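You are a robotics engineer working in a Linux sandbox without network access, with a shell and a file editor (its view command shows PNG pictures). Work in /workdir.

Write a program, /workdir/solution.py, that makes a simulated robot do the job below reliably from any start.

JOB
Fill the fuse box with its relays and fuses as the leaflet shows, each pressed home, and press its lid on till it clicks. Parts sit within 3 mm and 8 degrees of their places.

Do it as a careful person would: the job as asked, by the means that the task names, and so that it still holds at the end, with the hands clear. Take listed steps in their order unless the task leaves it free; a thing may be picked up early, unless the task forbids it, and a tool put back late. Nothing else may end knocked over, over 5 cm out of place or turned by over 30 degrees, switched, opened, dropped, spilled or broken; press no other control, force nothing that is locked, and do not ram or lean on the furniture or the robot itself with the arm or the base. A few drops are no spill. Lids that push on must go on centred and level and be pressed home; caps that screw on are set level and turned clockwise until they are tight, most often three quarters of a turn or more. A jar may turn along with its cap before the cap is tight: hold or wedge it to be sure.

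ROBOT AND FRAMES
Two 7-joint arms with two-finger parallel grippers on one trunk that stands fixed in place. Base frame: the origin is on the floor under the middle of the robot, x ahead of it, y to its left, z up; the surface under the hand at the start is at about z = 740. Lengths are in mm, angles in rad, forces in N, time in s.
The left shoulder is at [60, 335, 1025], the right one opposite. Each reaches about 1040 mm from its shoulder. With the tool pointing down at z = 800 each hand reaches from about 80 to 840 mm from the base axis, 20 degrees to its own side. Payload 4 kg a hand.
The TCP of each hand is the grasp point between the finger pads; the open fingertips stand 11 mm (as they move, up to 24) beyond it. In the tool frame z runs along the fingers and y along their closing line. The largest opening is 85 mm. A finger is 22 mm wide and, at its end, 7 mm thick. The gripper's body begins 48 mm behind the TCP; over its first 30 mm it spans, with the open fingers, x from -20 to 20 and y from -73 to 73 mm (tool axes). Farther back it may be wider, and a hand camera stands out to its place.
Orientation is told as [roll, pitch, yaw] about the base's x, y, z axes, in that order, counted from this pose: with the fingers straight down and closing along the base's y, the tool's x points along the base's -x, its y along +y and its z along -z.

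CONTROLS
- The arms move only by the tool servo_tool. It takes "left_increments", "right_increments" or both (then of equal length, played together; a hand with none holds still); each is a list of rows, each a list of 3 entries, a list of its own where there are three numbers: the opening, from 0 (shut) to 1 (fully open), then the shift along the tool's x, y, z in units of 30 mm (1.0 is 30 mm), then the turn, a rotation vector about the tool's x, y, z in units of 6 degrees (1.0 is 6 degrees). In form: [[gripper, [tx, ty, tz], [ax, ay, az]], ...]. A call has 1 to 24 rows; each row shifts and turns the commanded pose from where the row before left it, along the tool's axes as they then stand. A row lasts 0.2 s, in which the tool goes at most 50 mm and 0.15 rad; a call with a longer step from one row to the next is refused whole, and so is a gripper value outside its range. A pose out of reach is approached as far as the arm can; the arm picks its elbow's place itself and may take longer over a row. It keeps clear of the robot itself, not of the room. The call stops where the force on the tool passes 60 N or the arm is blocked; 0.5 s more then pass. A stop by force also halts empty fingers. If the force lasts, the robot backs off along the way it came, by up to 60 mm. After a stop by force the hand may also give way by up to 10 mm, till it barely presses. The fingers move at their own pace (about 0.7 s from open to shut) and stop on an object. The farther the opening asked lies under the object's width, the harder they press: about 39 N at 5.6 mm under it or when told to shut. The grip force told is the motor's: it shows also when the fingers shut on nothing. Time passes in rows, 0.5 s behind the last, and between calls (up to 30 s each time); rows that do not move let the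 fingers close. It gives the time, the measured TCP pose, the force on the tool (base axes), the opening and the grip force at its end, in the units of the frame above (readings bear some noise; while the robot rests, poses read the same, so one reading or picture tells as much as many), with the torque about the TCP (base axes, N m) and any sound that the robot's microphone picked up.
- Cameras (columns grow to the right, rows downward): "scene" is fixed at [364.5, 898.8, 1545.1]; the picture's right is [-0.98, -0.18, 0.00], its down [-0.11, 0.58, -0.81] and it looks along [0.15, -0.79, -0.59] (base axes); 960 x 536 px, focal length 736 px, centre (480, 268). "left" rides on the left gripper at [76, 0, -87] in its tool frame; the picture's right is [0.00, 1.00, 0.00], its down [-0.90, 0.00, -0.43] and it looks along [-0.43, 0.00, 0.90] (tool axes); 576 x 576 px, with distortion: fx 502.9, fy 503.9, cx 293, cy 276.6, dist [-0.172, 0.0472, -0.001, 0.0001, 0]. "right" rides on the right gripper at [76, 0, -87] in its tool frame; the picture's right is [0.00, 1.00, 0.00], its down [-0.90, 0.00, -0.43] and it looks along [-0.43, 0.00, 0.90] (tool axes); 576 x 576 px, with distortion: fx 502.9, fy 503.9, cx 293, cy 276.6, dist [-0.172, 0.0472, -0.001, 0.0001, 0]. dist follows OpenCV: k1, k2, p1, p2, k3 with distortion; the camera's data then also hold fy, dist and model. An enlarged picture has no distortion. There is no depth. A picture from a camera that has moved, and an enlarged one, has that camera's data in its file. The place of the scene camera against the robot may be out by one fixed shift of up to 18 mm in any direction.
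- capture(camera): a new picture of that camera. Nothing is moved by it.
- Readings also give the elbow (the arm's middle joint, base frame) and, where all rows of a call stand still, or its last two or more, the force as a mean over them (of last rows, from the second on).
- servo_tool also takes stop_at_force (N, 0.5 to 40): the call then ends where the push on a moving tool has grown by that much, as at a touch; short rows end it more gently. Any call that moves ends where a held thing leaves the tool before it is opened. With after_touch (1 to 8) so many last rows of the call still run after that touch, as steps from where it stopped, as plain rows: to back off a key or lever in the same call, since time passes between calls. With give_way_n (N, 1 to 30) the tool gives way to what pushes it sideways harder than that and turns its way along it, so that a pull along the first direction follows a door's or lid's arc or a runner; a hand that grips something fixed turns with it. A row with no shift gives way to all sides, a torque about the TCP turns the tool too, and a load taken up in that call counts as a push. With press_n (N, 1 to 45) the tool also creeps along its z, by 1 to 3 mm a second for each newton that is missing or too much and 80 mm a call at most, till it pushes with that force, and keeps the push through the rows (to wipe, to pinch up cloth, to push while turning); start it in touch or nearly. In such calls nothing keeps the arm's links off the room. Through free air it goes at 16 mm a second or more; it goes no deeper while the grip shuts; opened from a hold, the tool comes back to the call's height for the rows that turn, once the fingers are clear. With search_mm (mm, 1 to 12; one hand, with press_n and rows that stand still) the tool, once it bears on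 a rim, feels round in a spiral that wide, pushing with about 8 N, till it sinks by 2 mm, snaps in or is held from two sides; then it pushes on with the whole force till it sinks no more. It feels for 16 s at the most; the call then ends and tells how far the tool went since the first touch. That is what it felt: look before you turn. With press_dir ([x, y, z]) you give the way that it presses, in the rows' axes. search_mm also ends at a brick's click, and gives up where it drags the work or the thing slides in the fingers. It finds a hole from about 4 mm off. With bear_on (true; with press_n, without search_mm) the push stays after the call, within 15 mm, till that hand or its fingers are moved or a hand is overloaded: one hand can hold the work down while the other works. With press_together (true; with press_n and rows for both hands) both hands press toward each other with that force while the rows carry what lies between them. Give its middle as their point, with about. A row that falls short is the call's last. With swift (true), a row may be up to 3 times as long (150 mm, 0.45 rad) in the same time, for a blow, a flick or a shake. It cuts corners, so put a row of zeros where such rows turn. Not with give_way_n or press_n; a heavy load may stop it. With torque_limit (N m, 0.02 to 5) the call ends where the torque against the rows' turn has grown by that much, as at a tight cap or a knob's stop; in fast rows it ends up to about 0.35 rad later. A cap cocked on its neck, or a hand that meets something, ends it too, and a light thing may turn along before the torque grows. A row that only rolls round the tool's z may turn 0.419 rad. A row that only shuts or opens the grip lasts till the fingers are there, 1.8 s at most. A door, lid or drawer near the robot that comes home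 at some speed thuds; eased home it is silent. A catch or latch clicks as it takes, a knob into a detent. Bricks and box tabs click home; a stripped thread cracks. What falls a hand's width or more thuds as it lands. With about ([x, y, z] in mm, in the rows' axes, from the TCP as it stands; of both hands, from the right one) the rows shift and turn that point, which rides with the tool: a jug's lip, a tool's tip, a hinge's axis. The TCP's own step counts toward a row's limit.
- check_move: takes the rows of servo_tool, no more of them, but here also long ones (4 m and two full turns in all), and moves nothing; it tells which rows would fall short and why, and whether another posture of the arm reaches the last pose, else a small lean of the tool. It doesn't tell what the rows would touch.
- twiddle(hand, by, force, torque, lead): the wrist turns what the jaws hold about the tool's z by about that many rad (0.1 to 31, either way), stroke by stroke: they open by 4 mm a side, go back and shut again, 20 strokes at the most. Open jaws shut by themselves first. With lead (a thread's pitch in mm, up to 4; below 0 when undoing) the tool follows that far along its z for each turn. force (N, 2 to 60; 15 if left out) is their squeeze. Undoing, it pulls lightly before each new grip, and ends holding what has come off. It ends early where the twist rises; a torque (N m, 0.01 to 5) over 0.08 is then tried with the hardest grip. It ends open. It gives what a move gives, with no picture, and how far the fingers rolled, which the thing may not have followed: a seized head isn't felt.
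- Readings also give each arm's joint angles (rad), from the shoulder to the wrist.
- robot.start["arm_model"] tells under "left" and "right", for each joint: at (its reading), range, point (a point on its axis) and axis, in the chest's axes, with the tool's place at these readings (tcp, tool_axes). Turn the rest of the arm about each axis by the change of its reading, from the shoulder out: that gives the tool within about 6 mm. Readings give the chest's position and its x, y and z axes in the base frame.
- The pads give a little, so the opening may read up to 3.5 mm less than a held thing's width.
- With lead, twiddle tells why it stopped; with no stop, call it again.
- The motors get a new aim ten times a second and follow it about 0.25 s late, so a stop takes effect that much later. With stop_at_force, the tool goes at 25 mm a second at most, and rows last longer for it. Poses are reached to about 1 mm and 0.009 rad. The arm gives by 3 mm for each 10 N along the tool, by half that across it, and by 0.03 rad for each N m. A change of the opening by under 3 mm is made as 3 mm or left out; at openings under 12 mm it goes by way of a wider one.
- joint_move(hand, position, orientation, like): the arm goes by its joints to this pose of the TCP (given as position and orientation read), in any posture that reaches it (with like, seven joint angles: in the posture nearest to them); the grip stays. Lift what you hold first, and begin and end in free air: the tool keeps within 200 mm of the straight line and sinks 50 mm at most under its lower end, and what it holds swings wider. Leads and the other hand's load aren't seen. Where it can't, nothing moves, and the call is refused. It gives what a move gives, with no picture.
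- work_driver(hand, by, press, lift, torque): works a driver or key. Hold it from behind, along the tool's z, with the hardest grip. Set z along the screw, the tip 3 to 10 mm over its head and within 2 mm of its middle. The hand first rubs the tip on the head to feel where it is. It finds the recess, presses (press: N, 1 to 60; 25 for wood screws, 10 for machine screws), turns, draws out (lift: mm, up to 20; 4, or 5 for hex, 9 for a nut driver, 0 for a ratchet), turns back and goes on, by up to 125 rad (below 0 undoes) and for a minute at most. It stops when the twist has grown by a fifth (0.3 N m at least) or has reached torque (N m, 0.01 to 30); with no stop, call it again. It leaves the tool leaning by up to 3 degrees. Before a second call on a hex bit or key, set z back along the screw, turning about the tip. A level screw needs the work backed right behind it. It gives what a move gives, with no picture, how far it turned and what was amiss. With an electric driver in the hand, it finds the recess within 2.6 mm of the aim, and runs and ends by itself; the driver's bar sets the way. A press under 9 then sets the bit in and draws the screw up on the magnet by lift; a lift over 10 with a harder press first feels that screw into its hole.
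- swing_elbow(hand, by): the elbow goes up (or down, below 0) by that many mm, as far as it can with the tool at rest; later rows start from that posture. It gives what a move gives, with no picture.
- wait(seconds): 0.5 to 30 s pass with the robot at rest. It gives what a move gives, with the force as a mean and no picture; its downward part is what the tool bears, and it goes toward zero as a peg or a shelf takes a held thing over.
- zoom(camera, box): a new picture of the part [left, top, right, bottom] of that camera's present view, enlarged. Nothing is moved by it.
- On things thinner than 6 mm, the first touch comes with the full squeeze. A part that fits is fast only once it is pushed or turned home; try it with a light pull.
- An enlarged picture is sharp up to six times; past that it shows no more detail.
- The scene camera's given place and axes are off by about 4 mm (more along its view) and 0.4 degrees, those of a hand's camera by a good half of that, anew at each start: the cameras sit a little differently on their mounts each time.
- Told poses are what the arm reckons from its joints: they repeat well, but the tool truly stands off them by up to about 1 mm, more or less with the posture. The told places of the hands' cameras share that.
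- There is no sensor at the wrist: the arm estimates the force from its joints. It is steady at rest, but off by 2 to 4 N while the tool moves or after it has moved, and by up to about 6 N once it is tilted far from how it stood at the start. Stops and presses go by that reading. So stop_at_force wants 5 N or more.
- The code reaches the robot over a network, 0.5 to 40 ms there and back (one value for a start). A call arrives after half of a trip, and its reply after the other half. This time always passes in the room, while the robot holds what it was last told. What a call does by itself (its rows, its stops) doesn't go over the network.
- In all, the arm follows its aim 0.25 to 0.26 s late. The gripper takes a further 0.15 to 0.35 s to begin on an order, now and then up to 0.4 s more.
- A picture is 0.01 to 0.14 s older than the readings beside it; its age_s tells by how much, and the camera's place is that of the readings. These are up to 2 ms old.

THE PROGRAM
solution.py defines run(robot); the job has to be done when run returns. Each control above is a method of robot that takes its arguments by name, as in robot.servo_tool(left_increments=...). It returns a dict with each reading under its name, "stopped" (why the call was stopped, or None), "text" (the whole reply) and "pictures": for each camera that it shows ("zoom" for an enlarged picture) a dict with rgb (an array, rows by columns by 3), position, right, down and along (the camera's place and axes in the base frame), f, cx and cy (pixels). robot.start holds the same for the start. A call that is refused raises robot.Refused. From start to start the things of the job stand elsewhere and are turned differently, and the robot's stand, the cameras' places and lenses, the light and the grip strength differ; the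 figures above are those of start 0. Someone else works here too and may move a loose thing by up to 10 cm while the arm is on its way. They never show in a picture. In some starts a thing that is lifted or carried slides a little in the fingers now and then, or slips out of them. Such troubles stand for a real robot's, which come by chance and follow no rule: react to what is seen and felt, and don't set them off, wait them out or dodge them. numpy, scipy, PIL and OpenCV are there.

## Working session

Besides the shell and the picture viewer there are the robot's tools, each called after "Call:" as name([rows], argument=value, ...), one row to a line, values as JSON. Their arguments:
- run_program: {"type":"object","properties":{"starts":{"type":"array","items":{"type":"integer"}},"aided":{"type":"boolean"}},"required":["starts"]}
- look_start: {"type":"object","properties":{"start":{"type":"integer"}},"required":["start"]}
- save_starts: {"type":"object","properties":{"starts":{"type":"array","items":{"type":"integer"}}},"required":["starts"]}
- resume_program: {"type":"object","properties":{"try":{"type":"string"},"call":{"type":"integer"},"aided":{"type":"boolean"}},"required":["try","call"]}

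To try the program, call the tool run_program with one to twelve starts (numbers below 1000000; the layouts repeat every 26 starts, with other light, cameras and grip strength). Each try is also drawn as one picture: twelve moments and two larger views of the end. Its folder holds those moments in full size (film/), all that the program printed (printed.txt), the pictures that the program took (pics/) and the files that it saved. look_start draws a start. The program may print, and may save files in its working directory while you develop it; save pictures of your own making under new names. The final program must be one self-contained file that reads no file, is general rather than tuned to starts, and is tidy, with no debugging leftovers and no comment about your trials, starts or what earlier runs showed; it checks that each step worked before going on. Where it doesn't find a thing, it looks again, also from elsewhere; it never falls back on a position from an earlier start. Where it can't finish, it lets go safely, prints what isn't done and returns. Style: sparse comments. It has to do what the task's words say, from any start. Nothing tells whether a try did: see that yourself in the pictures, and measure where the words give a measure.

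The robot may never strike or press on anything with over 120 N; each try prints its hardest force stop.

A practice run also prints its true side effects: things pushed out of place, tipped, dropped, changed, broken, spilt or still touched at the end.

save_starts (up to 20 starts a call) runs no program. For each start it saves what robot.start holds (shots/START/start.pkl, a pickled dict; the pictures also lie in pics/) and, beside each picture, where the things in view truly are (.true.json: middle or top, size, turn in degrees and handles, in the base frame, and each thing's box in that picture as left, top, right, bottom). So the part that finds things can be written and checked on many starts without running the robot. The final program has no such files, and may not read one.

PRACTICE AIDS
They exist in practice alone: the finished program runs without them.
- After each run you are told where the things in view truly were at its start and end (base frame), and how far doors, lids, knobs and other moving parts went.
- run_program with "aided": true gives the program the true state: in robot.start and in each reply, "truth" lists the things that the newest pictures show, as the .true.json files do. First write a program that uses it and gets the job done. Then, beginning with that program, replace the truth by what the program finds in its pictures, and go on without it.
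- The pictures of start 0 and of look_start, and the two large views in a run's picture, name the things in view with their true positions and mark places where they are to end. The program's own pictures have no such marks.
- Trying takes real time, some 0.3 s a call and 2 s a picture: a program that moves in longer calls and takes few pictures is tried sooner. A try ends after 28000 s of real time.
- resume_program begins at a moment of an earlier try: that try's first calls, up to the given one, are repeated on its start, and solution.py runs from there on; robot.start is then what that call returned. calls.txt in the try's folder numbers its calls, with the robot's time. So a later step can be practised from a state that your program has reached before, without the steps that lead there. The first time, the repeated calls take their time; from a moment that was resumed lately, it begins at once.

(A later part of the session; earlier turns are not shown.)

```bash
cd /workdir; cat src/h_job.py
```

```text
# ---------------------------------------------------------------- the job

CRUISE = BOX_TOP + 85
TIME_LIMIT = 5000
# How well it is known how the part sits in the fingers.
SURE, UNSURE, ROUGH = range(3)
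# Survey views: place in the kit's frame, azimuth, incline and distance.
SURVEY = {"right": [(0, 0, 0, 18.5, 190), (-90, -100, 0, 20, 350), (70, -80, 0, 28, 350), (30, -250, 0, 15, 340),
                    (0, 0, -90, 18.5, 190), (60, -140, 180, 3, 350), (60, 90, 180, 3, 340), (40, 70, 90, 25, 330),
                    (-90, 100, 90, 28, 340), (0, 0, 90, 30, 200)],
          "left": [(-110, 240, 0, 22, 350), (70, 250, 0, 30, 350), (0, 30, -30, 42, 270), (70, 290, 180, 5, 330),
                   (-70, 210, 180, 18, 330), (60, 230, -80, 25, 330), (-100, 220, -80, 25, 330), (0, 30, -90, 30, 290),
                   (0, 30, -60, 30, 240)]}
# To search: the middles of the table's stretches, and the azimuths, inclines and distances of the views of each.
STRETCHES = np.array(list(itertools.product((350, 570, 780), range(-500, 421, 230))))
ROUND = ((0, 35, 330), (70, 28, 330), (180, 8, 330), (-70, 28, 330), (0, 12, 280))


def between_pads(tool, guess, slack):
    """A cost for poses of a held part that the pads would not allow."""
    closing = tool.R[:, 1]

    def penalty(p, R):
        misses = np.array([np.degrees(np.arccos(np.abs(closing @ R)[:, :2].max(1).clip(0, 1))) / 1.5,
                           (p - tool.p) @ closing / slack, np.linalg.norm(p - guess.p, axis=1) / 3])
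        return 0.01 * np.sum(misses ** 2 / (1 + np.abs(misses)), 0)
    return penalty


class Job:
    def __init__(self, robot):
        self.rig = Rig(robot)
        self.arms = (self.rig.left, self.rig.right)
        self.scene = None
        self.holder = self.load = self.hold = None
        self.doubt = SURE

    def other(self, arm):
        return self.arms[arm is self.arms[0]]

    # ---- moving

    def shapes(self, arm):
        shapes = fingers(max(arm.width, arm.opening)) + HAND_BODY
        if arm is self.holder:
            corners = np.vstack([b.corners() for b in self.load.blocks(self.hold.tool.inverse())])
            shapes.append(block(*np.c_[corners.min(0), corners.max(0)]))
        return shapes

    def room(self, arm, tools):
        other, shapes = self.other(arm), self.shapes(arm)
        room = gap(self.shapes(other), shapes, other.pose.inverse() @ tools)
        return np.minimum(room, self.scene.room(tools, shapes, 0, self.load)) if self.scene else room

    def best_way(self, arm, goal):
        """Of several ways to a pose the first that is clear and that the joints allow: its flaw, poses and elbow swings."""
        def raised(pose):
            return arm.within_reach(pose + Z * max(CRUISE - pose.p[2], 0))

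        def closeness(way):
            poses = stack([start] + arm.route(way + [goal], 12))
            room, span = self.room(arm, poses), arm.posture(poses.p, poses.R)[0]
            return max(min(room[0], room[-1], 14) - 1 - room.min(), 0) + max(span.max() - max(span[0], 726), 0) / 12

        start, joints, aside = arm.pose, np.array(arm.read("joint angles")), [450, 200 * arm.side, 960]
        ways = [[], [start.back(40), goal.back(40)]] if np.linalg.norm(goal.p - start.p) < 150 else []
        ways += [[raised(start), raised(goal)]]
        ways += [[raised(start.back(60)), Pose(aside, R), raised(goal.back(60))] for R in (goal.R, self.parking(arm).R, start.R)]
        best, allowed = (np.inf,), np.clip(arm.linkage.unease(joints[None])[0] + 0.1, 1, 1.5)
        for flaw, way in sorted(zip(map(closeness, ways), ways), key=lambda pair: pair[0]):
            if flaw < best[0]:
                poses = arm.route(way + [goal])
                unease, swings = arm.linkage.rehearse(joints, poses)
                best = min(best, (flaw + 5 * (unease > allowed) * unease, poses, swings), key=lambda plan: plan[0])
        return best

    def travel(self, arm, goal):
        for attempt in range(3):
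            flaw, poses, swings = self.best_way(arm, goal)
            if flaw > 5 or attempt == 2:
                DEBUG("   change posture", arm.name, round(flaw, 1), arm.pose.p, goal.p, np.degrees(arm.read("joint angles")).round(), np.array(arm.posture(goal.p, goal.R)))
                self.change_posture(arm, goal)
                flaw, poses, swings = self.best_way(arm, goal)
                DEBUG("     now", round(flaw, 1), arm.pose.p, np.degrees(arm.read("joint angles")).round())
            arrived = arm.glide(poses, swings)
            blocked = self.rig.state["stopped"]
            if not arrived: DEBUG("   travel stopped", arm.name, blocked, goal.p, arm.pose.p, np.array(arm.posture(goal.p, goal.R)), arm.read("joint angles"))
            self.check_load()
            if arrived or not blocked and np.linalg.norm(gap_between(arm.pose, goal) / np.repeat([6, 0.04], 3)) < 1:
                return
            if blocked:
                arm.move(arm.within_reach(arm.pose.back(25) + Z * 25))
        raise Trouble(f"the {arm.name} hand does not get there")

    def change_posture(self, arm, goal):
        def high(pose):
            return arm.within_reach(Pose([np.clip(pose.p[0], 450, 520), pose.p[1], 970], pose.R))

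        arm.move(arm.pose.back(40) + Z * 20, high(arm.pose))
        parking = self.parking(arm)
        any(arm.swing_to(pose) for pose in (high(goal), high(parking), high(Pose(arm.pose.p, parking.R)), parking + Z * 150))
        self.check_load()

    @staticmethod
    def parking(arm):
        return Pose([380, 400 * arm.side, 930], spin(Z, -90 * arm.side) @ DOWN)

    def park(self, arm):
        if np.linalg.norm(arm.pose.p - self.parking(arm).p) > 20:
            self.travel(arm, self.parking(arm))

    def check_load(self):
        """Follows the held part, and tells when it has shifted in the fingers or gone from them."""
        if not self.holder:
            return
        arm, part = self.holder, self.load
        part.pose = arm.pose @ self.hold.tool.inverse()
        if not arm.holds or arm.emptied:
            self.holder = self.load = None
            part.lost = True
            raise Trouble(f"the {part} has slipped out of the fingers")
        if self.doubt < ROUGH and not self.grips(arm, self.hold):
            self.doubt = ROUGH
            raise Trouble(f"the {part} has turned in the fingers")

    @staticmethod
    def grips(arm, hold):
        return -3.6 < arm.width - hold.width < 1.5

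    # ---- looking

    def look_from(self, arm, place, azimuth, incline, distance, rolls=(0, 45, -45, 90, -90, 180)):
        poses = stack([view_pose(place, azimuth, incline, distance, roll) for roll in rolls])
        cost = effort(arm, poses) + np.abs(rolls) / 400 + NEVER * (self.room(arm, poses) < 20)
        if cost.min() >= NEVER:
            return []
        arm.opening = 85
        try:
            self.travel(arm, poses[cost.argmin()])
        except Trouble:
            return []
        return [arm.look()]

    def find_box(self):
        arm = self.rig.right
        self.park(self.rig.left)
        for place in (None, (620, -150), (620, 50), (620, -350), (480, -150)):
            for view in self.look_from(arm, np.r_[place, BOX_TOP], 0, 18, 360) if place else [arm.look()]:
                below = view.on_level(view.centre * [1, 0.8], BOX_TOP) if place else [620, -150, BOX_TOP]
                likeness, box = match_box(view, Pose(below), 200, range(-12, 13, 3))
                DEBUG("box", likeness, box.p)
                if likeness > 0.4:
                    return box
        raise Trouble("the fuse box is not in sight")

    def tour(self, kit):
        views = []
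        for arm in self.arms[::-1]:
            self.park(self.other(arm))
            for k, (x, y, *way) in enumerate(SURVEY[arm.name]):
                rolled = {"rolls": (90, -90, -135)} if arm is self.rig.left and k == 8 else {}
                views += self.look_from(arm, kit([x, y, -14]), *way, **rolled)
        return views

    def survey(self):
        kit = self.find_box()
        views = self.tour(kit)
        self.scene = Scene(calibrate(views, kit))
        self.scene.explore(views)

    def overhead(self, place):
        """The arm that best reaches over a place, and a pose for it there."""
        tools = Pose(place, spin(Z, range(0, 360, 30)) @ DOWN).back(25)
        costs = [effort(arm, tools) + degrees_between(tools.R, arm.pose.R) / 300 + np.linalg.norm(place - arm.shoulder) / 100
                 for arm in self.arms]
        which, yaw = np.unravel_index(np.argmin(costs), np.shape(costs))
        return self.arms[which], tools[yaw]

    def search(self, part):
        """Looks for a part stretch by stretch, beginning where it was last."""
        scene = self.scene
        last = part.pose.p if part.pose else scene.kit([-50, 180, 0])
        places = [last[:2]] + sorted(STRETCHES, key=lambda place: np.linalg.norm(place - last[:2]))
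        for place in np.c_[places, [BOX_TOP - 30] * len(places)]:
            part.pose, arm = None, self.overhead(place)[0]
            self.park(self.other(arm))
            home = np.degrees(np.arctan2(*(place - arm.shoulder)[1::-1]))
            views = [view for azimuth, *way in ROUND for view in self.look_from(arm, place, home + azimuth, *way)]
            for pose, match in scene.candidates(views, part, place):
                part.pose, part.match, part.lead, part.lost = pose, match, 0, False
                arm, final = self.overhead(pose.p)
                with suppress(Trouble):
                    return self.study(arm, part, final)
        part.pose = None
        raise Trouble(f"the {part} is not in sight")

    def close_looks(self, arm, part, final, way):
        """Two enlarged pictures of the part from different sides, ending near the pose that the hand is to take."""
        centre, arm.opening = part.pose.p, 85
        orbits = [(0, 0)] + list(itertools.product(range(0, 360, 45), (22, 42)))
        poses = stack([(final + way * rise).turned(spin(final.R @ spin(Z, azimuth) @ X, degrees), centre)
                       for rise in (40, 65, 100) for azimuth, degrees in orbits])
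        eyes = (poses @ CAMERA).p
        screens = [shape for shape, _ in self.scene.scenery(part)] + self.scene.others(part) + self.held_by(arm)
        screens = [shape for shape in screens if shape.distance(centre) < 90]
        points = part.pose(part.kind.skin[::9])
        cost = (effort(arm, poses) + 3 * crowding(self.room(arm, poses) / 5) + np.linalg.norm(poses.p - final.p, axis=1) / 250
                + degrees_between(poses.R, final.R) / 100 + (angle(eyes - centre, Z) / 70) ** 4
                + [3 * hidden(eye, points, screens, 1.5).mean() for eye in eyes])
        rays = eyes - centre
        pairs = cost[:, None] + 1.3 * cost + 3 * (1 - angle(rays[:, None], rays) / 45).clip(0)
        if pairs.min() >= NEVER:
            raise Trouble(f"there is no close view of the {part}")
        views = []
        for k in np.unravel_index(pairs.argmin(), pairs.shape):
            self.travel(arm, poses[k])
            views.append(arm.look(centre, part.kind.radius * 1.3 + part.kind.pin_length + 8))
        return views

    def held_by(self, looker):
        return [shape.at(self.holder.pose) for shape in self.holder.hand()] if self.holder not in (None, looker) else []

    def study(self, arm, part, final):
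        """Measures a lying part from close by."""
        scene, guess, enough = self.scene, part.pose, np.clip(part.match - 0.05, 0.36, 0.52)
        self.park(self.other(arm))
        views = self.close_looks(arm, part, final, way_out(final))
        readings = scene.read(views, part)
        pose, match, lead = scene.settle(readings, part, guess)
        SHOW("study", readings, part, guess, pose, match, lead)
        if match < 0.55 and part is not scene.lid:
            part.lead = 0
            for other, _ in scene.candidates(views, part, guess.p, 30)[:1]:
                pose, match, lead = max((pose, match, lead), scene.settle(readings, part, other), key=lambda fit: fit[1])
                SHOW("restudy", readings, part, guess, pose, match, lead)
        if match < enough:
            part.lost = True
            raise Trouble(f"the {part} is no longer where it was")
        part.pose, part.match, part.lead = pose, match, lead

    def study_load(self, final):
        """The free hand measures the part that the other one holds."""
        part, looker = self.load, self.other(self.holder)
        views = self.close_looks(looker, part, final, -final.R[:, 2])
        self.check_load()
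        readings = self.scene.read(views, part, self.held_by(looker))
        pose, match, lead = self.scene.refine(readings, part, part.pose, between_pads(self.holder.pose, part.pose, 1.2), 1.5)
        SHOW("held", readings, part, part.pose, pose, match, lead)
        if match < 0.35:
            self.doubt = ROUGH
            raise Trouble(f"the {part} does not sit in the fingers as it should")
        part.pose, part.lead = pose, lead
        self.hold = settled(part.kind, pose.inverse() @ self.holder.pose)

    # ---- handling

    def choose(self, part, tries):
        """Plans how to pick a part up, and corrects the plan by a close look from there."""
        planner, shunned = Planner(self.scene, self.arms, part), partial(self.shunned, tries)
        pick = planner.pick(shunned)
        for _ in range(3):
            arm, planned = (pick.arm, part.pose @ pick.hold.tool) if pick.arm else self.overhead(part.pose.p)
            self.study(arm, part, planned)
            pick = planner.pick(lambda hand, tools: shunned(hand, tools) + (hand is not arm)
                                + degrees_between(tools.R, planned.R) / 200)
            if not pick.arm:
                raise Stuck(f"there is no room to take the {part}")
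            if pick.arm is arm and degrees_between((part.pose @ pick.hold.tool).R, planned.R) < 50:
                break
        return pick

    def pick_up(self, part, tries):
        pick = self.choose(part, tries)
        arm, final = pick.arm, part.pose @ pick.hold.tool
        way = way_out(final)
        DEBUG("  pick", arm.name, round(pick.cost, 1), "rough" * pick.rough, "w", pick.hold.width, "bite", pick.hold.bite.round(1), "spare", pick.spare, "tilt", angle(final.R[:, 2], -Z).round())
        tries.append((arm, final))
        self.park(self.other(arm))
        self.grasp(arm, part, final + way * -np.clip(4 - pick.hold.bite, 0, 1), way, pick, self.pinch)
        self.doubt = ROUGH if pick.rough or pick.hold.bite < 2.3 else SURE
        if not arm.move(arm.pose + 18 * way, step=4, stop_at_force=25) or not arm.holds:
            self.release(way)
            raise Trouble(f"the {part} does not come along")
        arm.move(arm.within_reach(arm.pose + Z * 35))
        self.check_load()

    @staticmethod
    def shunned(tries, arm, tools):
        """A cost for holds like those that have failed."""
        return sum((hand is arm) * np.exp(-(degrees_between(tools.R, pose.R) / 20) ** 2 - np.sum((tools.p - pose.p) ** 2, 1) / 16)
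< truncated lines 293-317 >
...orce"), bool(stopped))
            if arm.holds and (pick.rough or self.grips(arm, hold)):
                tool = part.pose.inverse() @ reached
                self.holder, self.load, arm.emptied = arm, part, False
                self.hold = Hold(tool, hold.width, hold.bite) if pick.rough else settled(part.kind, tool)
                return
            arm.grip(hold.opening(pick.spare))
        DEBUG("   grasp failed", "off", before @ final.R, (reached.p - final.p) @ final.R, "F", force, bool(stopped))
        arm.move(arm.within_reach(final + 35 * way), step=12)
        raise Trouble(f"the fingers did not close on the {part}")

    def release(self, way, spare=3.5):
        arm, self.holder, self.load = self.holder, None, None
        arm.grip(max(arm.width + 2 * spare + 1, 12.5))
        arm.move(arm.pose + 15 * way, arm.within_reach(arm.pose + 45 * way), step=15)

    def meeting(self, taker, take):
        """Where the part is to be for both hands to get at it."""
        giver, a, b = self.holder, self.hold.tool.R[:, 2], take.R[:, 2]
        upright = frame(-Z, -giver.side * Y) @ frame(a + b, a - b).T
        x, z, yaw, pitch, lean = np.array(list(itertools.product((410, 460), (835, 870, 910), range(-40, 41, 20), (-15, 0, 15, 30),
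                                                                 (-15, 0, 15))), float).T
        poses = Pose(np.c_[x, 0 * x, z], spin(Z, yaw) @ spin(Y, -pitch) @ spin(X, lean) @ upright)
        cost = (x + z) / 200 + (yaw / 60) ** 2 + (pitch / 40) ** 2 + (lean / 40) ** 2
        for arm, tools in ((giver, poses @ self.hold.tool), (taker, poses @ take), (taker, poses @ take.back(50))):
            cost += 2 * effort(arm, tools) + crowding(self.scene.room(tools, fingers(60) + HAND_BODY, 0, self.load) / 10)
        if cost.min() >= NEVER:
            self.doubt = ROUGH
            raise Trouble("the hands cannot meet")
        return poses[cost.argmin()]

    def present(self, take):
        """Shows the part to the free hand, which comes at it from the side given."""
        holder, looker = self.holder, self.other(self.holder)
        goal = self.meeting(looker, take) @ self.hold.tool
        far, askew = np.linalg.norm(goal.p - holder.pose.p), degrees_between(goal.R, holder.pose.R)
        if far > 5 or askew > 3:
            if np.linalg.norm(looker.pose.p - goal.p) < 150:
                looker.move(looker.pose.back(60))
            if far > 100 or askew > 45:
                self.park(looker)
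            self.travel(holder, goal)
        self.study_load(self.load.pose @ take)

    def hand_over(self, planner):
        giver, taker, part = self.holder, self.other(self.holder), self.load

        def awkward(tool):
            final = part.pose @ tool
            return min(effort(taker, final), 1.5) + degrees_between(final.R, taker.pose.R) / 200

        take = planner.next_hold(giver, self.hold)[1]
        for _ in range(3):
            self.present(take.tool)
            cost, take = planner.next_hold(giver, self.hold, awkward)
            if cost > planner.DETOUR:
                return
            final = part.pose @ take.tool
            if effort(taker, final) < 1.3 and degrees_between(final.R, taker.pose.R) < 70:
                break
        else:
            self.doubt = ROUGH
            raise Trouble(f"the other hand cannot get at the {part}")
        DEBUG("  hand over to", taker.name, round(cost, 1), "w", take.width, "bite", take.bite.round(1), "giver bite", self.hold.bite.round(1))
        given = self.hold
        spare = next(s for s in (6, 4.5, 3.5) if s == 3.5 or gap(given.hand(0), take.hand(s), (given.tool.inverse() @ take.tool)[None]) > 1.5)
        self.doubt += 1
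        self.grasp(taker, part, final, -final.R[:, 2], Pick(cost, taker, take, spare))
        self.doubt = SURE
        giver.grip(given.opening(3.5))
        giver.move(giver.pose.back(15), giver.pose.back(60), step=15)
        self.check_load()

    def put_down(self):
        """Lays the part on a free spot of the table that both hands reach."""
        arm, part, scene = self.holder, self.load, self.scene
        self.park(self.other(arm))
        self.check_load()
        level = levelling(part.pose.R)
        level = np.eye(3) if self.doubt == ROUGH or angle(level @ arm.pose.R[:, 2], -Z) > 40 else level
        level = swing(arm.pose.R[:, 2], -Z) if angle(level @ arm.pose.R[:, 2], -Z) > 51 else level
        x, y, yaw = np.array(list(itertools.product(range(340, 461, 20), range(-160, 161, 20), range(0, 360, 30))), float).T
        R = spin(Z, yaw) @ level @ part.pose.R
        lowest = min((part.kind.skin @ R[0, 2]).min(), min((b.corners() @ R[0, 2]).min() for b in
                                                           (f.at(self.hold.tool) for f in fingers(arm.width))))
        poses = Pose(np.c_[x, y, 0 * x + scene.kit.p[2] + TABLE_LEVEL - lowest], R)
        apart = np.min([shape.distance(poses.p) for shape in scene.others(part) + [BOARD.at(scene.kit)]], 0)
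        tools = poses @ self.hold.tool
        cost = (effort(arm, tools) + (75 - apart).clip(0) / 10 + np.hypot(x - 420, y - 40) / 300
                + 0.5 * R[:, 1, 2] + degrees_between(tools.R, arm.pose.R) / 400)
        goal = tools[cost.argmin()]
        DEBUG("  put down", goal.p, apart[cost.argmin()].round())
        self.travel(arm, goal + Z * 25)
        arm.move(goal, step=3, stop_at_force=6)
        self.check_load()
        self.release(Z, 6)
        part.lead, part.match = 0, 1

    def measure_box(self, arm):
        scene = self.scene
        screens = [shape.grown(1) for part in scene.parts + [scene.lid] if part.pose for shape in part.blocks()]
        view = arm.look()
        box, share = fit_edges([view], MARK_EDGES, scene.box, [1.2, 1.2, 0.8, 0.002, 0.002, 0.008], (2, 1.4, 0.9), screens)
        DEBUG("   box", (scene.kit.inverse() @ box).p, turn_of(scene.kit.R.T @ box.R) * 1e3, round(share, 2))
        if share > 0.12:
            scene.box = box

    def measure_lid(self, arm):
        """The hand's own camera finds the label of the lid that it holds."""
        lid = self.scene.lid
        pose, share = fit_edges([arm.look()], LID_EDGES, lid.pose, [3, 3, 0.7, 0.01, 0.01, 0.02], (6, 3, 1.5, 1))
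        DEBUG("   lid in hand", (lid.pose.inverse() @ pose).p, turn_of(lid.pose.R.T @ pose.R) * 1e3, round(share, 2))
        if share > 0.2:
            lid.pose = pose
            self.hold = Hold(pose.inverse() @ arm.pose, self.hold.width, self.hold.bite)

    def measure_load(self, arm):
        """The hand's own camera checks on the part that it holds."""
        part = self.load
        readings = self.scene.read([arm.look(part.pose.p, part.kind.radius * 1.3 + part.kind.pin_length + 8)], part)
        pose, match, lead = self.scene.refine(readings, part, part.pose, between_pads(arm.pose, part.pose, 0.6), 1.5, np.eye(3)[None])
        SHOW("own", readings, part, part.pose, pose, match, lead) if match else 0
        if match > 0.42:
            self.hold = Hold(pose.inverse() @ arm.pose, self.hold.width, self.hold.bite)

    def insert(self, planner):
        arm, part, scene = self.holder, self.load, self.scene
        way, depth = planner.best_seat(arm, self.hold), part.kind.pin_length + part.kind.sunk
        if arm.opening:
            arm.grip(0)
        self.park(self.other(arm))
        self.travel(arm, scene.seats(part)[way] @ self.hold.tool + Z * HOVER)
        if part is scene.lid:
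            self.measure_lid(arm)
        else:
            self.measure_box(arm)
            self.measure_load(arm)
        seat = scene.seats(part)[way]
        home = seat @ self.hold.tool
        arm.move(home + Z * (depth + 14), step=8)
        arm.move(home + Z * (depth + 4), step=4)
        self.rig.heard = False
        DEBUG("   over", (arm.pose.p - home.p) @ home.R, turn_of(arm.pose.R @ home.R.T) * 1e3, "tilt", angle(home.R[:, 2], -Z).round(), "bite", self.hold.bite.round(1), "grip", arm.read("grip_force"))
        arm.move(home, step=1.5, stop_at_force=8)
        touch, rim = arm.pose, home.p[2] + (part.kind.pin_length or depth)
        DEBUG("   touch", round(arm.pose.p[2] - home.p[2], 1), "of", depth, arm.read("ft_force"), self.rig.heard)
        self.check_load()
        if touch.p[2] > rim - 3 and not self.rig.heard:
            found = arm.feel_in(16)
            DEBUG("   search", round(arm.pose.p[2] - home.p[2], 1), arm.read("ft_force"), (arm.pose.p - home.p) * [1, 1, 0] @ home.R, str(self.rig.state["stopped"])[29:70], self.rig.heard, self.rig.state["time"])
            if not found and not self.rig.heard and arm.pose.p[2] < rim - 2.5:
                arm.move(Pose(np.r_[touch.p[:2], arm.pose.p[2]], touch.R), step=2)
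        entered = arm.pose.p[2] < rim - 2.5
        if entered and not self.rig.heard:
            arm.push(arm.pose.p[2] - home.p[2] + 16, 30)
            DEBUG("   push", round(arm.pose.p[2] - home.p[2], 1), (arm.pose.p - home.p) * [1, 1, 0] @ home.R, arm.read("ft_force"), self.rig.heard)
        if entered or self.rig.heard:
            self.release(Z, 2.5)
            part.pose, part.seated = seat, self.rig.heard and part is not scene.lid
            return part.seated or self.press(part)
        arm.move(arm.within_reach(arm.pose + Z * HOVER), step=8)
        self.doubt, part.lead = self.doubt + 1, 0
        self.check_load()
        raise Trouble(f"the {part} did not go in")

    def press(self, part):
        """Presses a part that stands in its place home with the shut fingertips."""
        head = part.pose(Z * max(b.corners()[:, 2].max() for b in part.kind.blocks))
        tools = Pose(head, spin(Z, range(0, 360, 90)) @ part.pose.R @ DOWN).back(tip_reach(0))
        costs = [effort(arm, tools) + degrees_between(tools.R, arm.pose.R) / 300 + np.linalg.norm(arm.pose.p - head) / 300
                 for arm in self.arms]
        which, yaw = np.unravel_index(np.argmin(costs), np.shape(costs))
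        arm, home = self.arms[which], tools[yaw]
        self.park(self.other(arm))
        arm.opening = 0
        self.travel(arm, home + Z * 35)
        arm.grip(0)
        arm.move(home + Z * 14, step=6)
        arm.move(home + Z * -3, step=1.5, stop_at_force=7)
        DEBUG("   press from", round(arm.pose.p[2] - home.p[2], 1), arm.name, bool(self.rig.state["stopped"]), self.rig.heard)
        if arm.pose.p[2] - home.p[2] < part.kind.pin_length + part.kind.sunk - 1:
            arm.push(arm.pose.p[2] - home.p[2] + 18, 38)
        DEBUG("   pressed", round(arm.pose.p[2] - home.p[2], 1), arm.read("ft_force"), (arm.pose.p - home.p)[:2], self.rig.heard)
        arm.move(home + Z * 45, step=15)
        part.seated, part.lead = self.rig.heard, 0
        if not part.seated:
            part.pose += 4 * Z
            raise Trouble(f"the {part} does not click")

    def advance(self, part, tries):
        """Takes the next step with a part."""
        if not self.holder:
            if part.lost or not part.pose:
                self.search(part)
            return self.pick_up(part, tries)
        self.check_load()
        if self.doubt >= ROUGH:
            return self.put_down()
        planner = Planner(self.scene, self.arms, part)
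        onward, take = planner.next_hold(self.holder, self.hold)
        if self.doubt and onward < NEVER:
            self.present(take.tool)
            onward = planner.next_hold(self.holder, self.hold)[0]
        costs = [planner.DETOUR, planner.seating_cost(self.holder, self.hold[None])[0], onward]
        DEBUG("  costs", np.round(costs, 1), "doubt", self.doubt)
        (self.put_down, partial(self.insert, planner), partial(self.hand_over, planner))[np.argmin(costs)]()

    def let_go(self):
        """Leaves the hands empty; at the last the part is set down right where it is."""
        for _ in range(3):
            with suppress(Trouble):
                return self.holder and self.put_down()
            self.doubt = ROUGH
        if arm := self.holder:
            arm.move(arm.pose + Z * (BOX_TOP + TABLE_LEVEL - arm.pose.p[2]), step=4, stop_at_force=6)
            self.load.pose, self.load.lost = arm.pose @ self.hold.tool.inverse(), True
            self.release(Z, 6)

    def clear_way(self, part):
        """Takes the nearest loose part that can be taken away from beside this one."""
        loose = [other for other in self.scene.parts if other.pose and other is not part and not other.seated]
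        for other in sorted(loose, key=lambda other: np.linalg.norm(other.pose.p - part.pose.p)):
            if np.linalg.norm(other.pose.p - part.pose.p) < 70 and Planner(self.scene, self.arms, other).pick().arm:
                DEBUG("  clearing", other)
                self.pick_up(other, [])
                return self.put_down()
        raise Stuck(f"there is no room to take the {part}")

    def install(self, part):
        tries, setbacks, hemmed_in = [], 0, False
        for _ in range(30):
            if part.seated or setbacks > 7 or self.rig.state["time"] > TIME_LIMIT:
                break
            try:
                if self.load not in (None, part):
                    self.put_down()
                elif hemmed_in:
                    hemmed_in = False
                    self.clear_way(part)
                else:
                    self.advance(part, tries)
            except (Trouble, ValueError) as trouble:
                DEBUG("  TROUBLE", trouble, self.rig.state["time"], "" if isinstance(trouble, Trouble) else "BUG " + __import__("traceback").format_exc())
                setbacks, hemmed_in = setbacks + (1 if part.pose else 8), isinstance(trouble, Stuck)
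        self.let_go()

    def fill(self):
        """Goes through the leaflet's steps in their order, the easiest part of each step first."""
        for kind, _ in itertools.product((CUBE, SLIM, LARGE, SMALL), range(3)):
            todo = [part for part in self.scene.parts if part.kind is kind and not part.seated]
            while todo:
                costs = []
                for part in todo:
                    costs.append(Planner(self.scene, self.arms, part).pick().cost if part.pose else 50)
                    if costs[-1] < 4.5:
                        break
                part = todo.pop(np.argmin(costs))
                DEBUG(part, part.pose and part.pose.p, "t", self.rig.state["time"])
                self.install(part)

    def work(self):
        self.survey()
        self.fill()
        if all(part.seated for part in self.scene.parts):
            DEBUG("lid", "t", self.rig.state["time"])
            self.install(self.scene.lid)
        for arm in self.arms:
            self.park(arm)


def run(robot):
    job = Job(robot)
    try:
        job.work()
    except Trouble as trouble:
        print(f"Stopped: {trouble}.")
    undone = [str(part) for part in job.scene.parts + [job.scene.lid] if not part.seated] if job.scene else ["everything"]
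    if undone:
        print("Not done:", ", ".join(undone))
```

```bash
cd /workdir; sed -n 288,322p src/h_job.py; cat src/b_arm.py
```

```text
    @staticmethod
    def shunned(tries, arm, tools):
        """A cost for holds like those that have failed."""
        return sum((hand is arm) * np.exp(-(degrees_between(tools.R, pose.R) / 20) ** 2 - np.sum((tools.p - pose.p) ** 2, 1) / 16)
                   for hand, pose in tries)

    @staticmethod
    def pinch(part, pick):
        """Closes the more gently the less the pads bite on, as a hard squeeze would shoot the part out."""
        arm, hold = pick.arm, pick.hold
        firm = hold.width < 7 or hold.bite > 4.5 and not pick.rough
        arm.grip(0 if firm else max(hold.width - max(0.06 * hold.bite * part.kind.radius, 1.3), 0))
        while arm.opening > max(hold.width - (12 if pick.rough else 2), 0) and not arm.holds:
            arm.grip(max(arm.opening - 3.2, 0))

    def grasp(self, arm, part, final, way, pick, close=None):
        """Closes a hand on the part; where it does not grip, the hand draws back."""
        hold = pick.hold
        arm.opening = hold.opening(pick.spare)
        self.travel(arm, final + 32 * way)
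        arm.grip(arm.opening)
        depth = np.clip(np.max((part.pose(part.kind.skin) - final.p) @ way) + tip_reach(arm.opening) + 3, 8, 28)
        arm.move(final + depth * way, step=6)
        before = arm.pose.p - final.p - depth * way
        arm.move(final, step=4, stop_at_force=8)
        reached, force, stopped = arm.pose, arm.read("ft_force"), self.rig.state["stopped"]
        if np.linalg.norm(reached.p - final.p) < max(2.4, 1.5 + 0.2 * hold.bite):
            close(part, pick) if close else arm.grip(0)
            DEBUG("   grasp", "off", before @ final.R, (reached.p - final.p) @ final.R, (arm.pose.p - final.p) @ final.R, "F", force, arm.read("ft_force"), "width", arm.width, "of", hold.width, "asked", round(arm.opening, 1), "grip", arm.read("grip_force"), bool(stopped))
            if arm.holds and (pick.rough or self.grips(arm, hold)):
                tool = part.pose.inverse() @ reached
                self.holder, self.load, arm.emptied = arm, part, False
                self.hold = Hold(tool, hold.width, hold.bite) if pick.rough else settled(part.kind, tool)
                return


# ---------------------------------------------------------------- arms

UPPER_ARM, FOREARM, HAND = 420.8, 314.3, 309.4
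CAMERA = Pose([76, 0, -87], frame([-0.43, 0, 0.903], Y))


class Trouble(Exception):
    """A step did not work."""


class Stuck(Trouble):
    """The fingers cannot get at a part."""


def tip_reach(opening):
    return np.sqrt(57.15 ** 2 - (opening / 2 - 5.5) ** 2) - 33.15


def fingers(opening):
    """Pad, backing, knuckle and link of each finger, in the tool frame."""
    tip, gap = tip_reach(opening), opening / 2
    shapes = [(11, gap, gap + 7.5, tip - 37.5, tip), (7.5, gap + 7.5, gap + 14.5, tip - 40, tip - 6),
              (15, gap, gap + 34, tip - 60, tip - 41), (18, max(gap - 14, 0), 73, -80, tip - 50)]
    return [block((-x, x), (side * y0, side * y1), (z0, z1)) for x, y0, y1, z0, z1 in shapes for side in (-1, 1)]


HAND_BODY = [block((-20, 20), (-43, 43), (-100, -48)), block((-46, 46), (-46, 46), (-310, -100)),
             block((20, 100), (-21, 21), (-118, -82)), block((-56, -20), (-22, 22), (-122, -82)),
             block((35, 83), (-48, 48), (-172, -134))]


class Linkage:
    """An arm's joints, to rehearse its moves with: left to itself it turns them as little as it can."""

    def __init__(self, model, chest, side):
        self.side, self.at, self.axes = side, np.array(model["at"]), unit(model["axis"])
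        self.points, (self.low, self.high) = np.array(model["point"]) + chest, np.array(model["range"]).T
        self.tool = Pose(np.add(model["tcp"], chest), Rotation.from_matrix(np.transpose(model["tool_axes"])).as_matrix())

    def place(self, joints):
        """For rows of joint angles: the tool's poses, the Jacobians and the joints' places."""
        turns = turn(((joints - self.at).T[..., None] * self.axes[:, None]).reshape(-1, 3)).reshape(7, -1, 3, 3)
        p, R, axes, points = 0, np.eye(3), [], []
        for axis, point, own in zip(self.axes, self.points, turns):
            p, R = p + R @ point, R @ own
            axes.append(R @ axis)
            points.append(p + 0 * axes[-1])
            p = p - R @ point
        tools, axes, points = Pose(p, R) @ self.tool, np.stack(axes, 1), np.stack(points, 1)
        return tools, np.dstack([np.cross(axes, tools.p[:, None] - points) / 1000, axes]), points

    def follow(self, joints, goal):
        tools, jacobians, _ = self.place(joints)
        miss = np.c_[(goal.p - tools.p) / 1000, turn_of(goal.R @ tools.R.transpose(0, 2, 1))]
        step = jacobians @ np.linalg.solve(jacobians.transpose(0, 2, 1) @ jacobians + 1e-4 * np.eye(6), miss[..., None])
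        return np.clip(joints + step[..., 0].clip(-0.5, 0.5), self.low, self.high)

    def elbow(self, joints):
        """The elbow's places, and by how many degrees it is swung outward from its highest."""
        _, shoulder, _, elbow, _, wrist, _ = self.place(joints)[2].transpose(1, 0, 2)
        out = unit(np.cross(Z, wrist - shoulder)) * self.side
        up = np.cross(unit(wrist - shoulder), out) * self.side
        return elbow, np.degrees(np.arctan2(np.sum((elbow - shoulder) * out, 1), np.sum((elbow - shoulder) * up, 1)))

    def unease(self, joints):
        """0 for an easy posture, 1 at a joint's stop, with the wrist straight or with the elbow far out."""
        (elbow, swivel), free = self.elbow(joints), np.minimum(joints - self.low, self.high - joints).min(1)
        return np.max([(0.35 - free) / 0.31, (0.5 - joints[:, 5]) / 0.4, (self.side * elbow[:, 1] - 520) / 110,
                       (swivel - 45) / 60, np.minimum((22 - swivel) / 30, 0.6 - swivel / 150)], 0).clip(0, 2)

    def swings(self, joints):
        """The postures that a swing of the elbow can lead to, and how far it rises for each."""
        tool, (elbow, swivel) = self.place(joints[None])[0][0], self.elbow(joints[None])
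        aims = np.array([14, 32, 50] if swivel[0] > 0 else [-10, -30])
        swung = np.tile(joints, (len(aims), 1))
        for _ in range(9):
            idle, now = np.linalg.svd(self.place(swung)[1])[0][..., -1], self.elbow(swung)[1]
            rate = (self.elbow(swung + 0.01 * idle)[1] - now) / 0.01
            swung = self.follow(swung + idle * np.clip((aims - now) / (rate + 1e-9), -0.3, 0.3)[:, None], tool)
        rises = self.elbow(swung)[0][:, 2] - elbow[0, 2]
        return swung[np.abs(rises) > 12], rises[np.abs(rises) > 12]

    def rehearse(self, joints, poses, swinging=False):
        """The worst unease on the way through the poses, and where and how far the elbow is best swung for that."""
        plans, postures, costs, worst = [{}], np.array([joints]), np.zeros(1), np.zeros(1)
        for k, pose in enumerate(poses):
            best = costs.argmin()
            for posture, rise in zip(*self.swings(postures[best])) if swinging and k % 5 == 0 else ():
                plans.append({**plans[best], k: rise})
                postures, costs, worst = np.vstack([postures, posture]), np.r_[costs, costs[best] + 1], np.r_[worst, worst[best]]
            postures = self.follow(self.follow(postures, pose), pose)
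            unease = self.unease(postures)
            costs, worst = costs + unease ** 4 * (1 + 6 * (k == len(poses) - 1)), np.maximum(worst, unease)
        if costs[0] > 1.3 and not swinging:
            return self.rehearse(joints, poses, True)
        return worst[costs.argmin()], plans[costs.argmin()]


class Arm:
    def __init__(self, rig, name):
        self.rig, self.name = rig, name
        self.side = 1 if name == "left" else -1
        self.shoulder = np.array([60.0, 335.0 * self.side, 1025.0])
        self.linkage = Linkage(rig.state["arm_model"][name], rig.state["chest position"], self.side)
        self.aim, self.opening, self.emptied = self.pose, 85.0, False
        self.mount_error, self.cast = np.zeros(6), np.ones(3, np.float32)

    def read(self, what):
        return self.rig.state[f"{self.name}_{what}"]

    @property
    def pose(self):
        return Pose(self.read("position"), Rotation.from_euler("xyz", self.read("orientation")).as_matrix() @ DOWN)

    @property
    def width(self):
        return self.read("width")

    @property
    def holds(self):
        return self.width > 1 and self.read("grip_force") > 1

    def hand(self):
        return fingers(self.width) + HAND_BODY

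    def posture(self, p, R):
        """With the elbow in its usual place: the span from shoulder to wrist and the wrist's twist, bend and roll."""
        z = R[..., 2]
        line = p - HAND * z - self.shoulder
        span, along = np.linalg.norm(line, axis=-1), unit(line)
        foot = np.minimum((UPPER_ARM ** 2 - FOREARM ** 2 + span ** 2) / (2 * span), UPPER_ARM - 1)
        out = unit(np.cross(np.cross(along, [0, 0.6 * self.side, 1]), along))
        forearm = line - along * foot[..., None] - out * np.sqrt(UPPER_ARM ** 2 - foot ** 2)[..., None]
        hinge = unit(np.cross(forearm, z))
        roll = np.arctan2(-np.sum(hinge * R[..., 0], -1), -np.sum(hinge * R[..., 1], -1))
        return span, angle(hinge, np.cross(out, along)), angle(forearm, z), roll

    def strain(self, p, R):
        """0 for an easy pose, 1 and more for one out of reach."""
        span, twist, bend, roll = self.posture(p, R)
        return np.clip(np.max([(span - 690) / 36, (340 - span) / 60, (twist - 110) / 50, (bend - 98) / 14, (34 - bend) / 18,
                               (np.abs(roll) - 2.5) / 0.45], 0), 0, None)

    def within_reach(self, pose):
        wrist = pose.back(HAND).p - self.shoulder
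        return pose + unit(wrist * [1, 1, 0]) * min(712 - np.linalg.norm(wrist), 0)

    def route(self, goals, step=45):
        """Poses from here through the goals, rolling the way round that the wrist allows."""
        poses, wrist = [self.pose], self.side * self.read("joint angles")[6]
        for goal in goals:
            start = poses[-1]
            lean = turn_of(swing(start.R[:, 2], goal.R[:, 2]))
            roll = turn_of((turn(lean) @ start.R).T @ goal.R)[2]

            def between(count):
                t = np.arange(1, count + 1) / count
                return Pose(start.p + np.outer(t, goal.p - start.p), turn(np.outer(t, lean)) @ start.R @ turn(np.outer(t * roll, Z)))

            wrist = np.unwrap(np.r_[wrist, self.posture(between(30).p, between(30).R)[3]])[-1]
            if abs(wrist) > np.pi + 0.1:
                roll, wrist = roll - 2 * np.pi * np.sign(wrist), wrist - 2 * np.pi * np.sign(wrist)
            count = int(max(np.linalg.norm(goal.p - start.p) / step, np.hypot(np.linalg.norm(lean), roll) / 0.14)) + 1
            poses += list(between(count))
        return poses[1:]

    def play(self, poses, **options):
        """Runs the hand through poses from where it was last aimed; tells whether it got to the end."""
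        steps = [a.inverse() @ b for a, b in zip([self.aim] + poses, poses)]
        rows = [[float(self.opening / 85), (s.p / 30).tolist(), (turn_of(s.R) / np.radians(6)).tolist()] for s in steps]
        self.aim = poses[-1]
        for first in range(0, len(rows), 24):
            state = self.rig.call("servo_tool", **{f"{self.name}_increments": rows[first:first + 24]}, **options)
            self.emptied |= "left the tool" in str(state["stopped"])
            if state["stopped"] or any("out of reach" in key for key in state):
                self.aim = self.pose
                return False
        return True

    def move(self, *goals, step=45, **options):
        self.aim = self.pose
        return self.play(self.route(goals, step) + [goals[-1]] * (1 + (step > 20)), **options)

    def glide(self, poses, swings):
        """Runs the hand through poses, swinging the elbow before some of them."""
        self.aim, cuts = self.pose, sorted({0, *swings})
        for first, last in zip(cuts, cuts[1:] + [None]):
            if first in swings and self.rig.call("swing_elbow", hand=self.name, by=float(swings[first]))["stopped"]:
                return False
            if not self.play((poses + poses[-1:] * 2)[first:last]):
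                return False
        return True

    def push(self, distance, force):
        """Pushes straight down till the force is reached, then takes the push off again."""
        way = unit(0.3 * self.pose.R[:, 2] - Z)  # the arm gives more along the tool than across it
        if self.move(self.pose + way * distance, step=2, stop_at_force=force):
            self.play([self.pose])

    def feel_in(self, force):
        """Feels about under a downward push; tells whether the held thing has found a way in."""
        self.play([self.aim] * 2, press_n=force, search_mm=4, press_dir=(self.aim.R.T @ -Z).tolist())
        return "sank" in str(self.rig.state["stopped"])

    def swing_to(self, pose):
        """Goes by the joints, into the usual posture; tells whether there was a way."""
        _, _, bend, roll = self.posture(pose.p, pose.R)
        try:
            self.rig.call("joint_move", hand=self.name, position=pose.p.tolist(),
                          orientation=Rotation.from_matrix(pose.R @ DOWN).as_euler("xyz").tolist(),
                          like=[-0.5, 0.65, -1.1, 1.45, 0.5, float(np.radians(bend)), float(self.side * roll)])
        except Trouble:
            return False
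        return True

    def grip(self, opening):
        self.opening = opening
        self.play([self.aim])

    def look(self, point=None, radius=None):
        """A picture from this hand's camera, enlarged about a point if one is given."""
        box = [0, 0, 576, 576]
        if point is not None:
            v = (self.pose @ CAMERA).inverse()(point)
            xy = v[:2] / v[2]
            half = np.clip(503 * radius / v[2], 48, 288)
            centre = np.clip([293, 277] + 503 * xy * (1 - 0.16 * xy @ xy), half, 576 - half)
            box = [*(centre - half), *(centre + half)]
        reply = self.rig.robot.zoom(camera=self.name, box=[float(b) for b in box])
        return View(reply["pictures"]["zoom"], self)


class Rig:
    def __init__(self, robot):
        self.robot, self.state = robot, robot.start
        self.left, self.right = Arm(self, "left"), Arm(self, "right")
        self.heard = False

    def call(self, control, **arguments):
        try:
            self.state = getattr(self.robot, control)(**arguments)
        except self.robot.Refused as refusal:
            raise Trouble(f"{control} was refused: {refusal}") from refusal
        self.heard |= any(sound in str(self.state.get("heard")) for sound in ("snap", "click"))
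        return self.state
```

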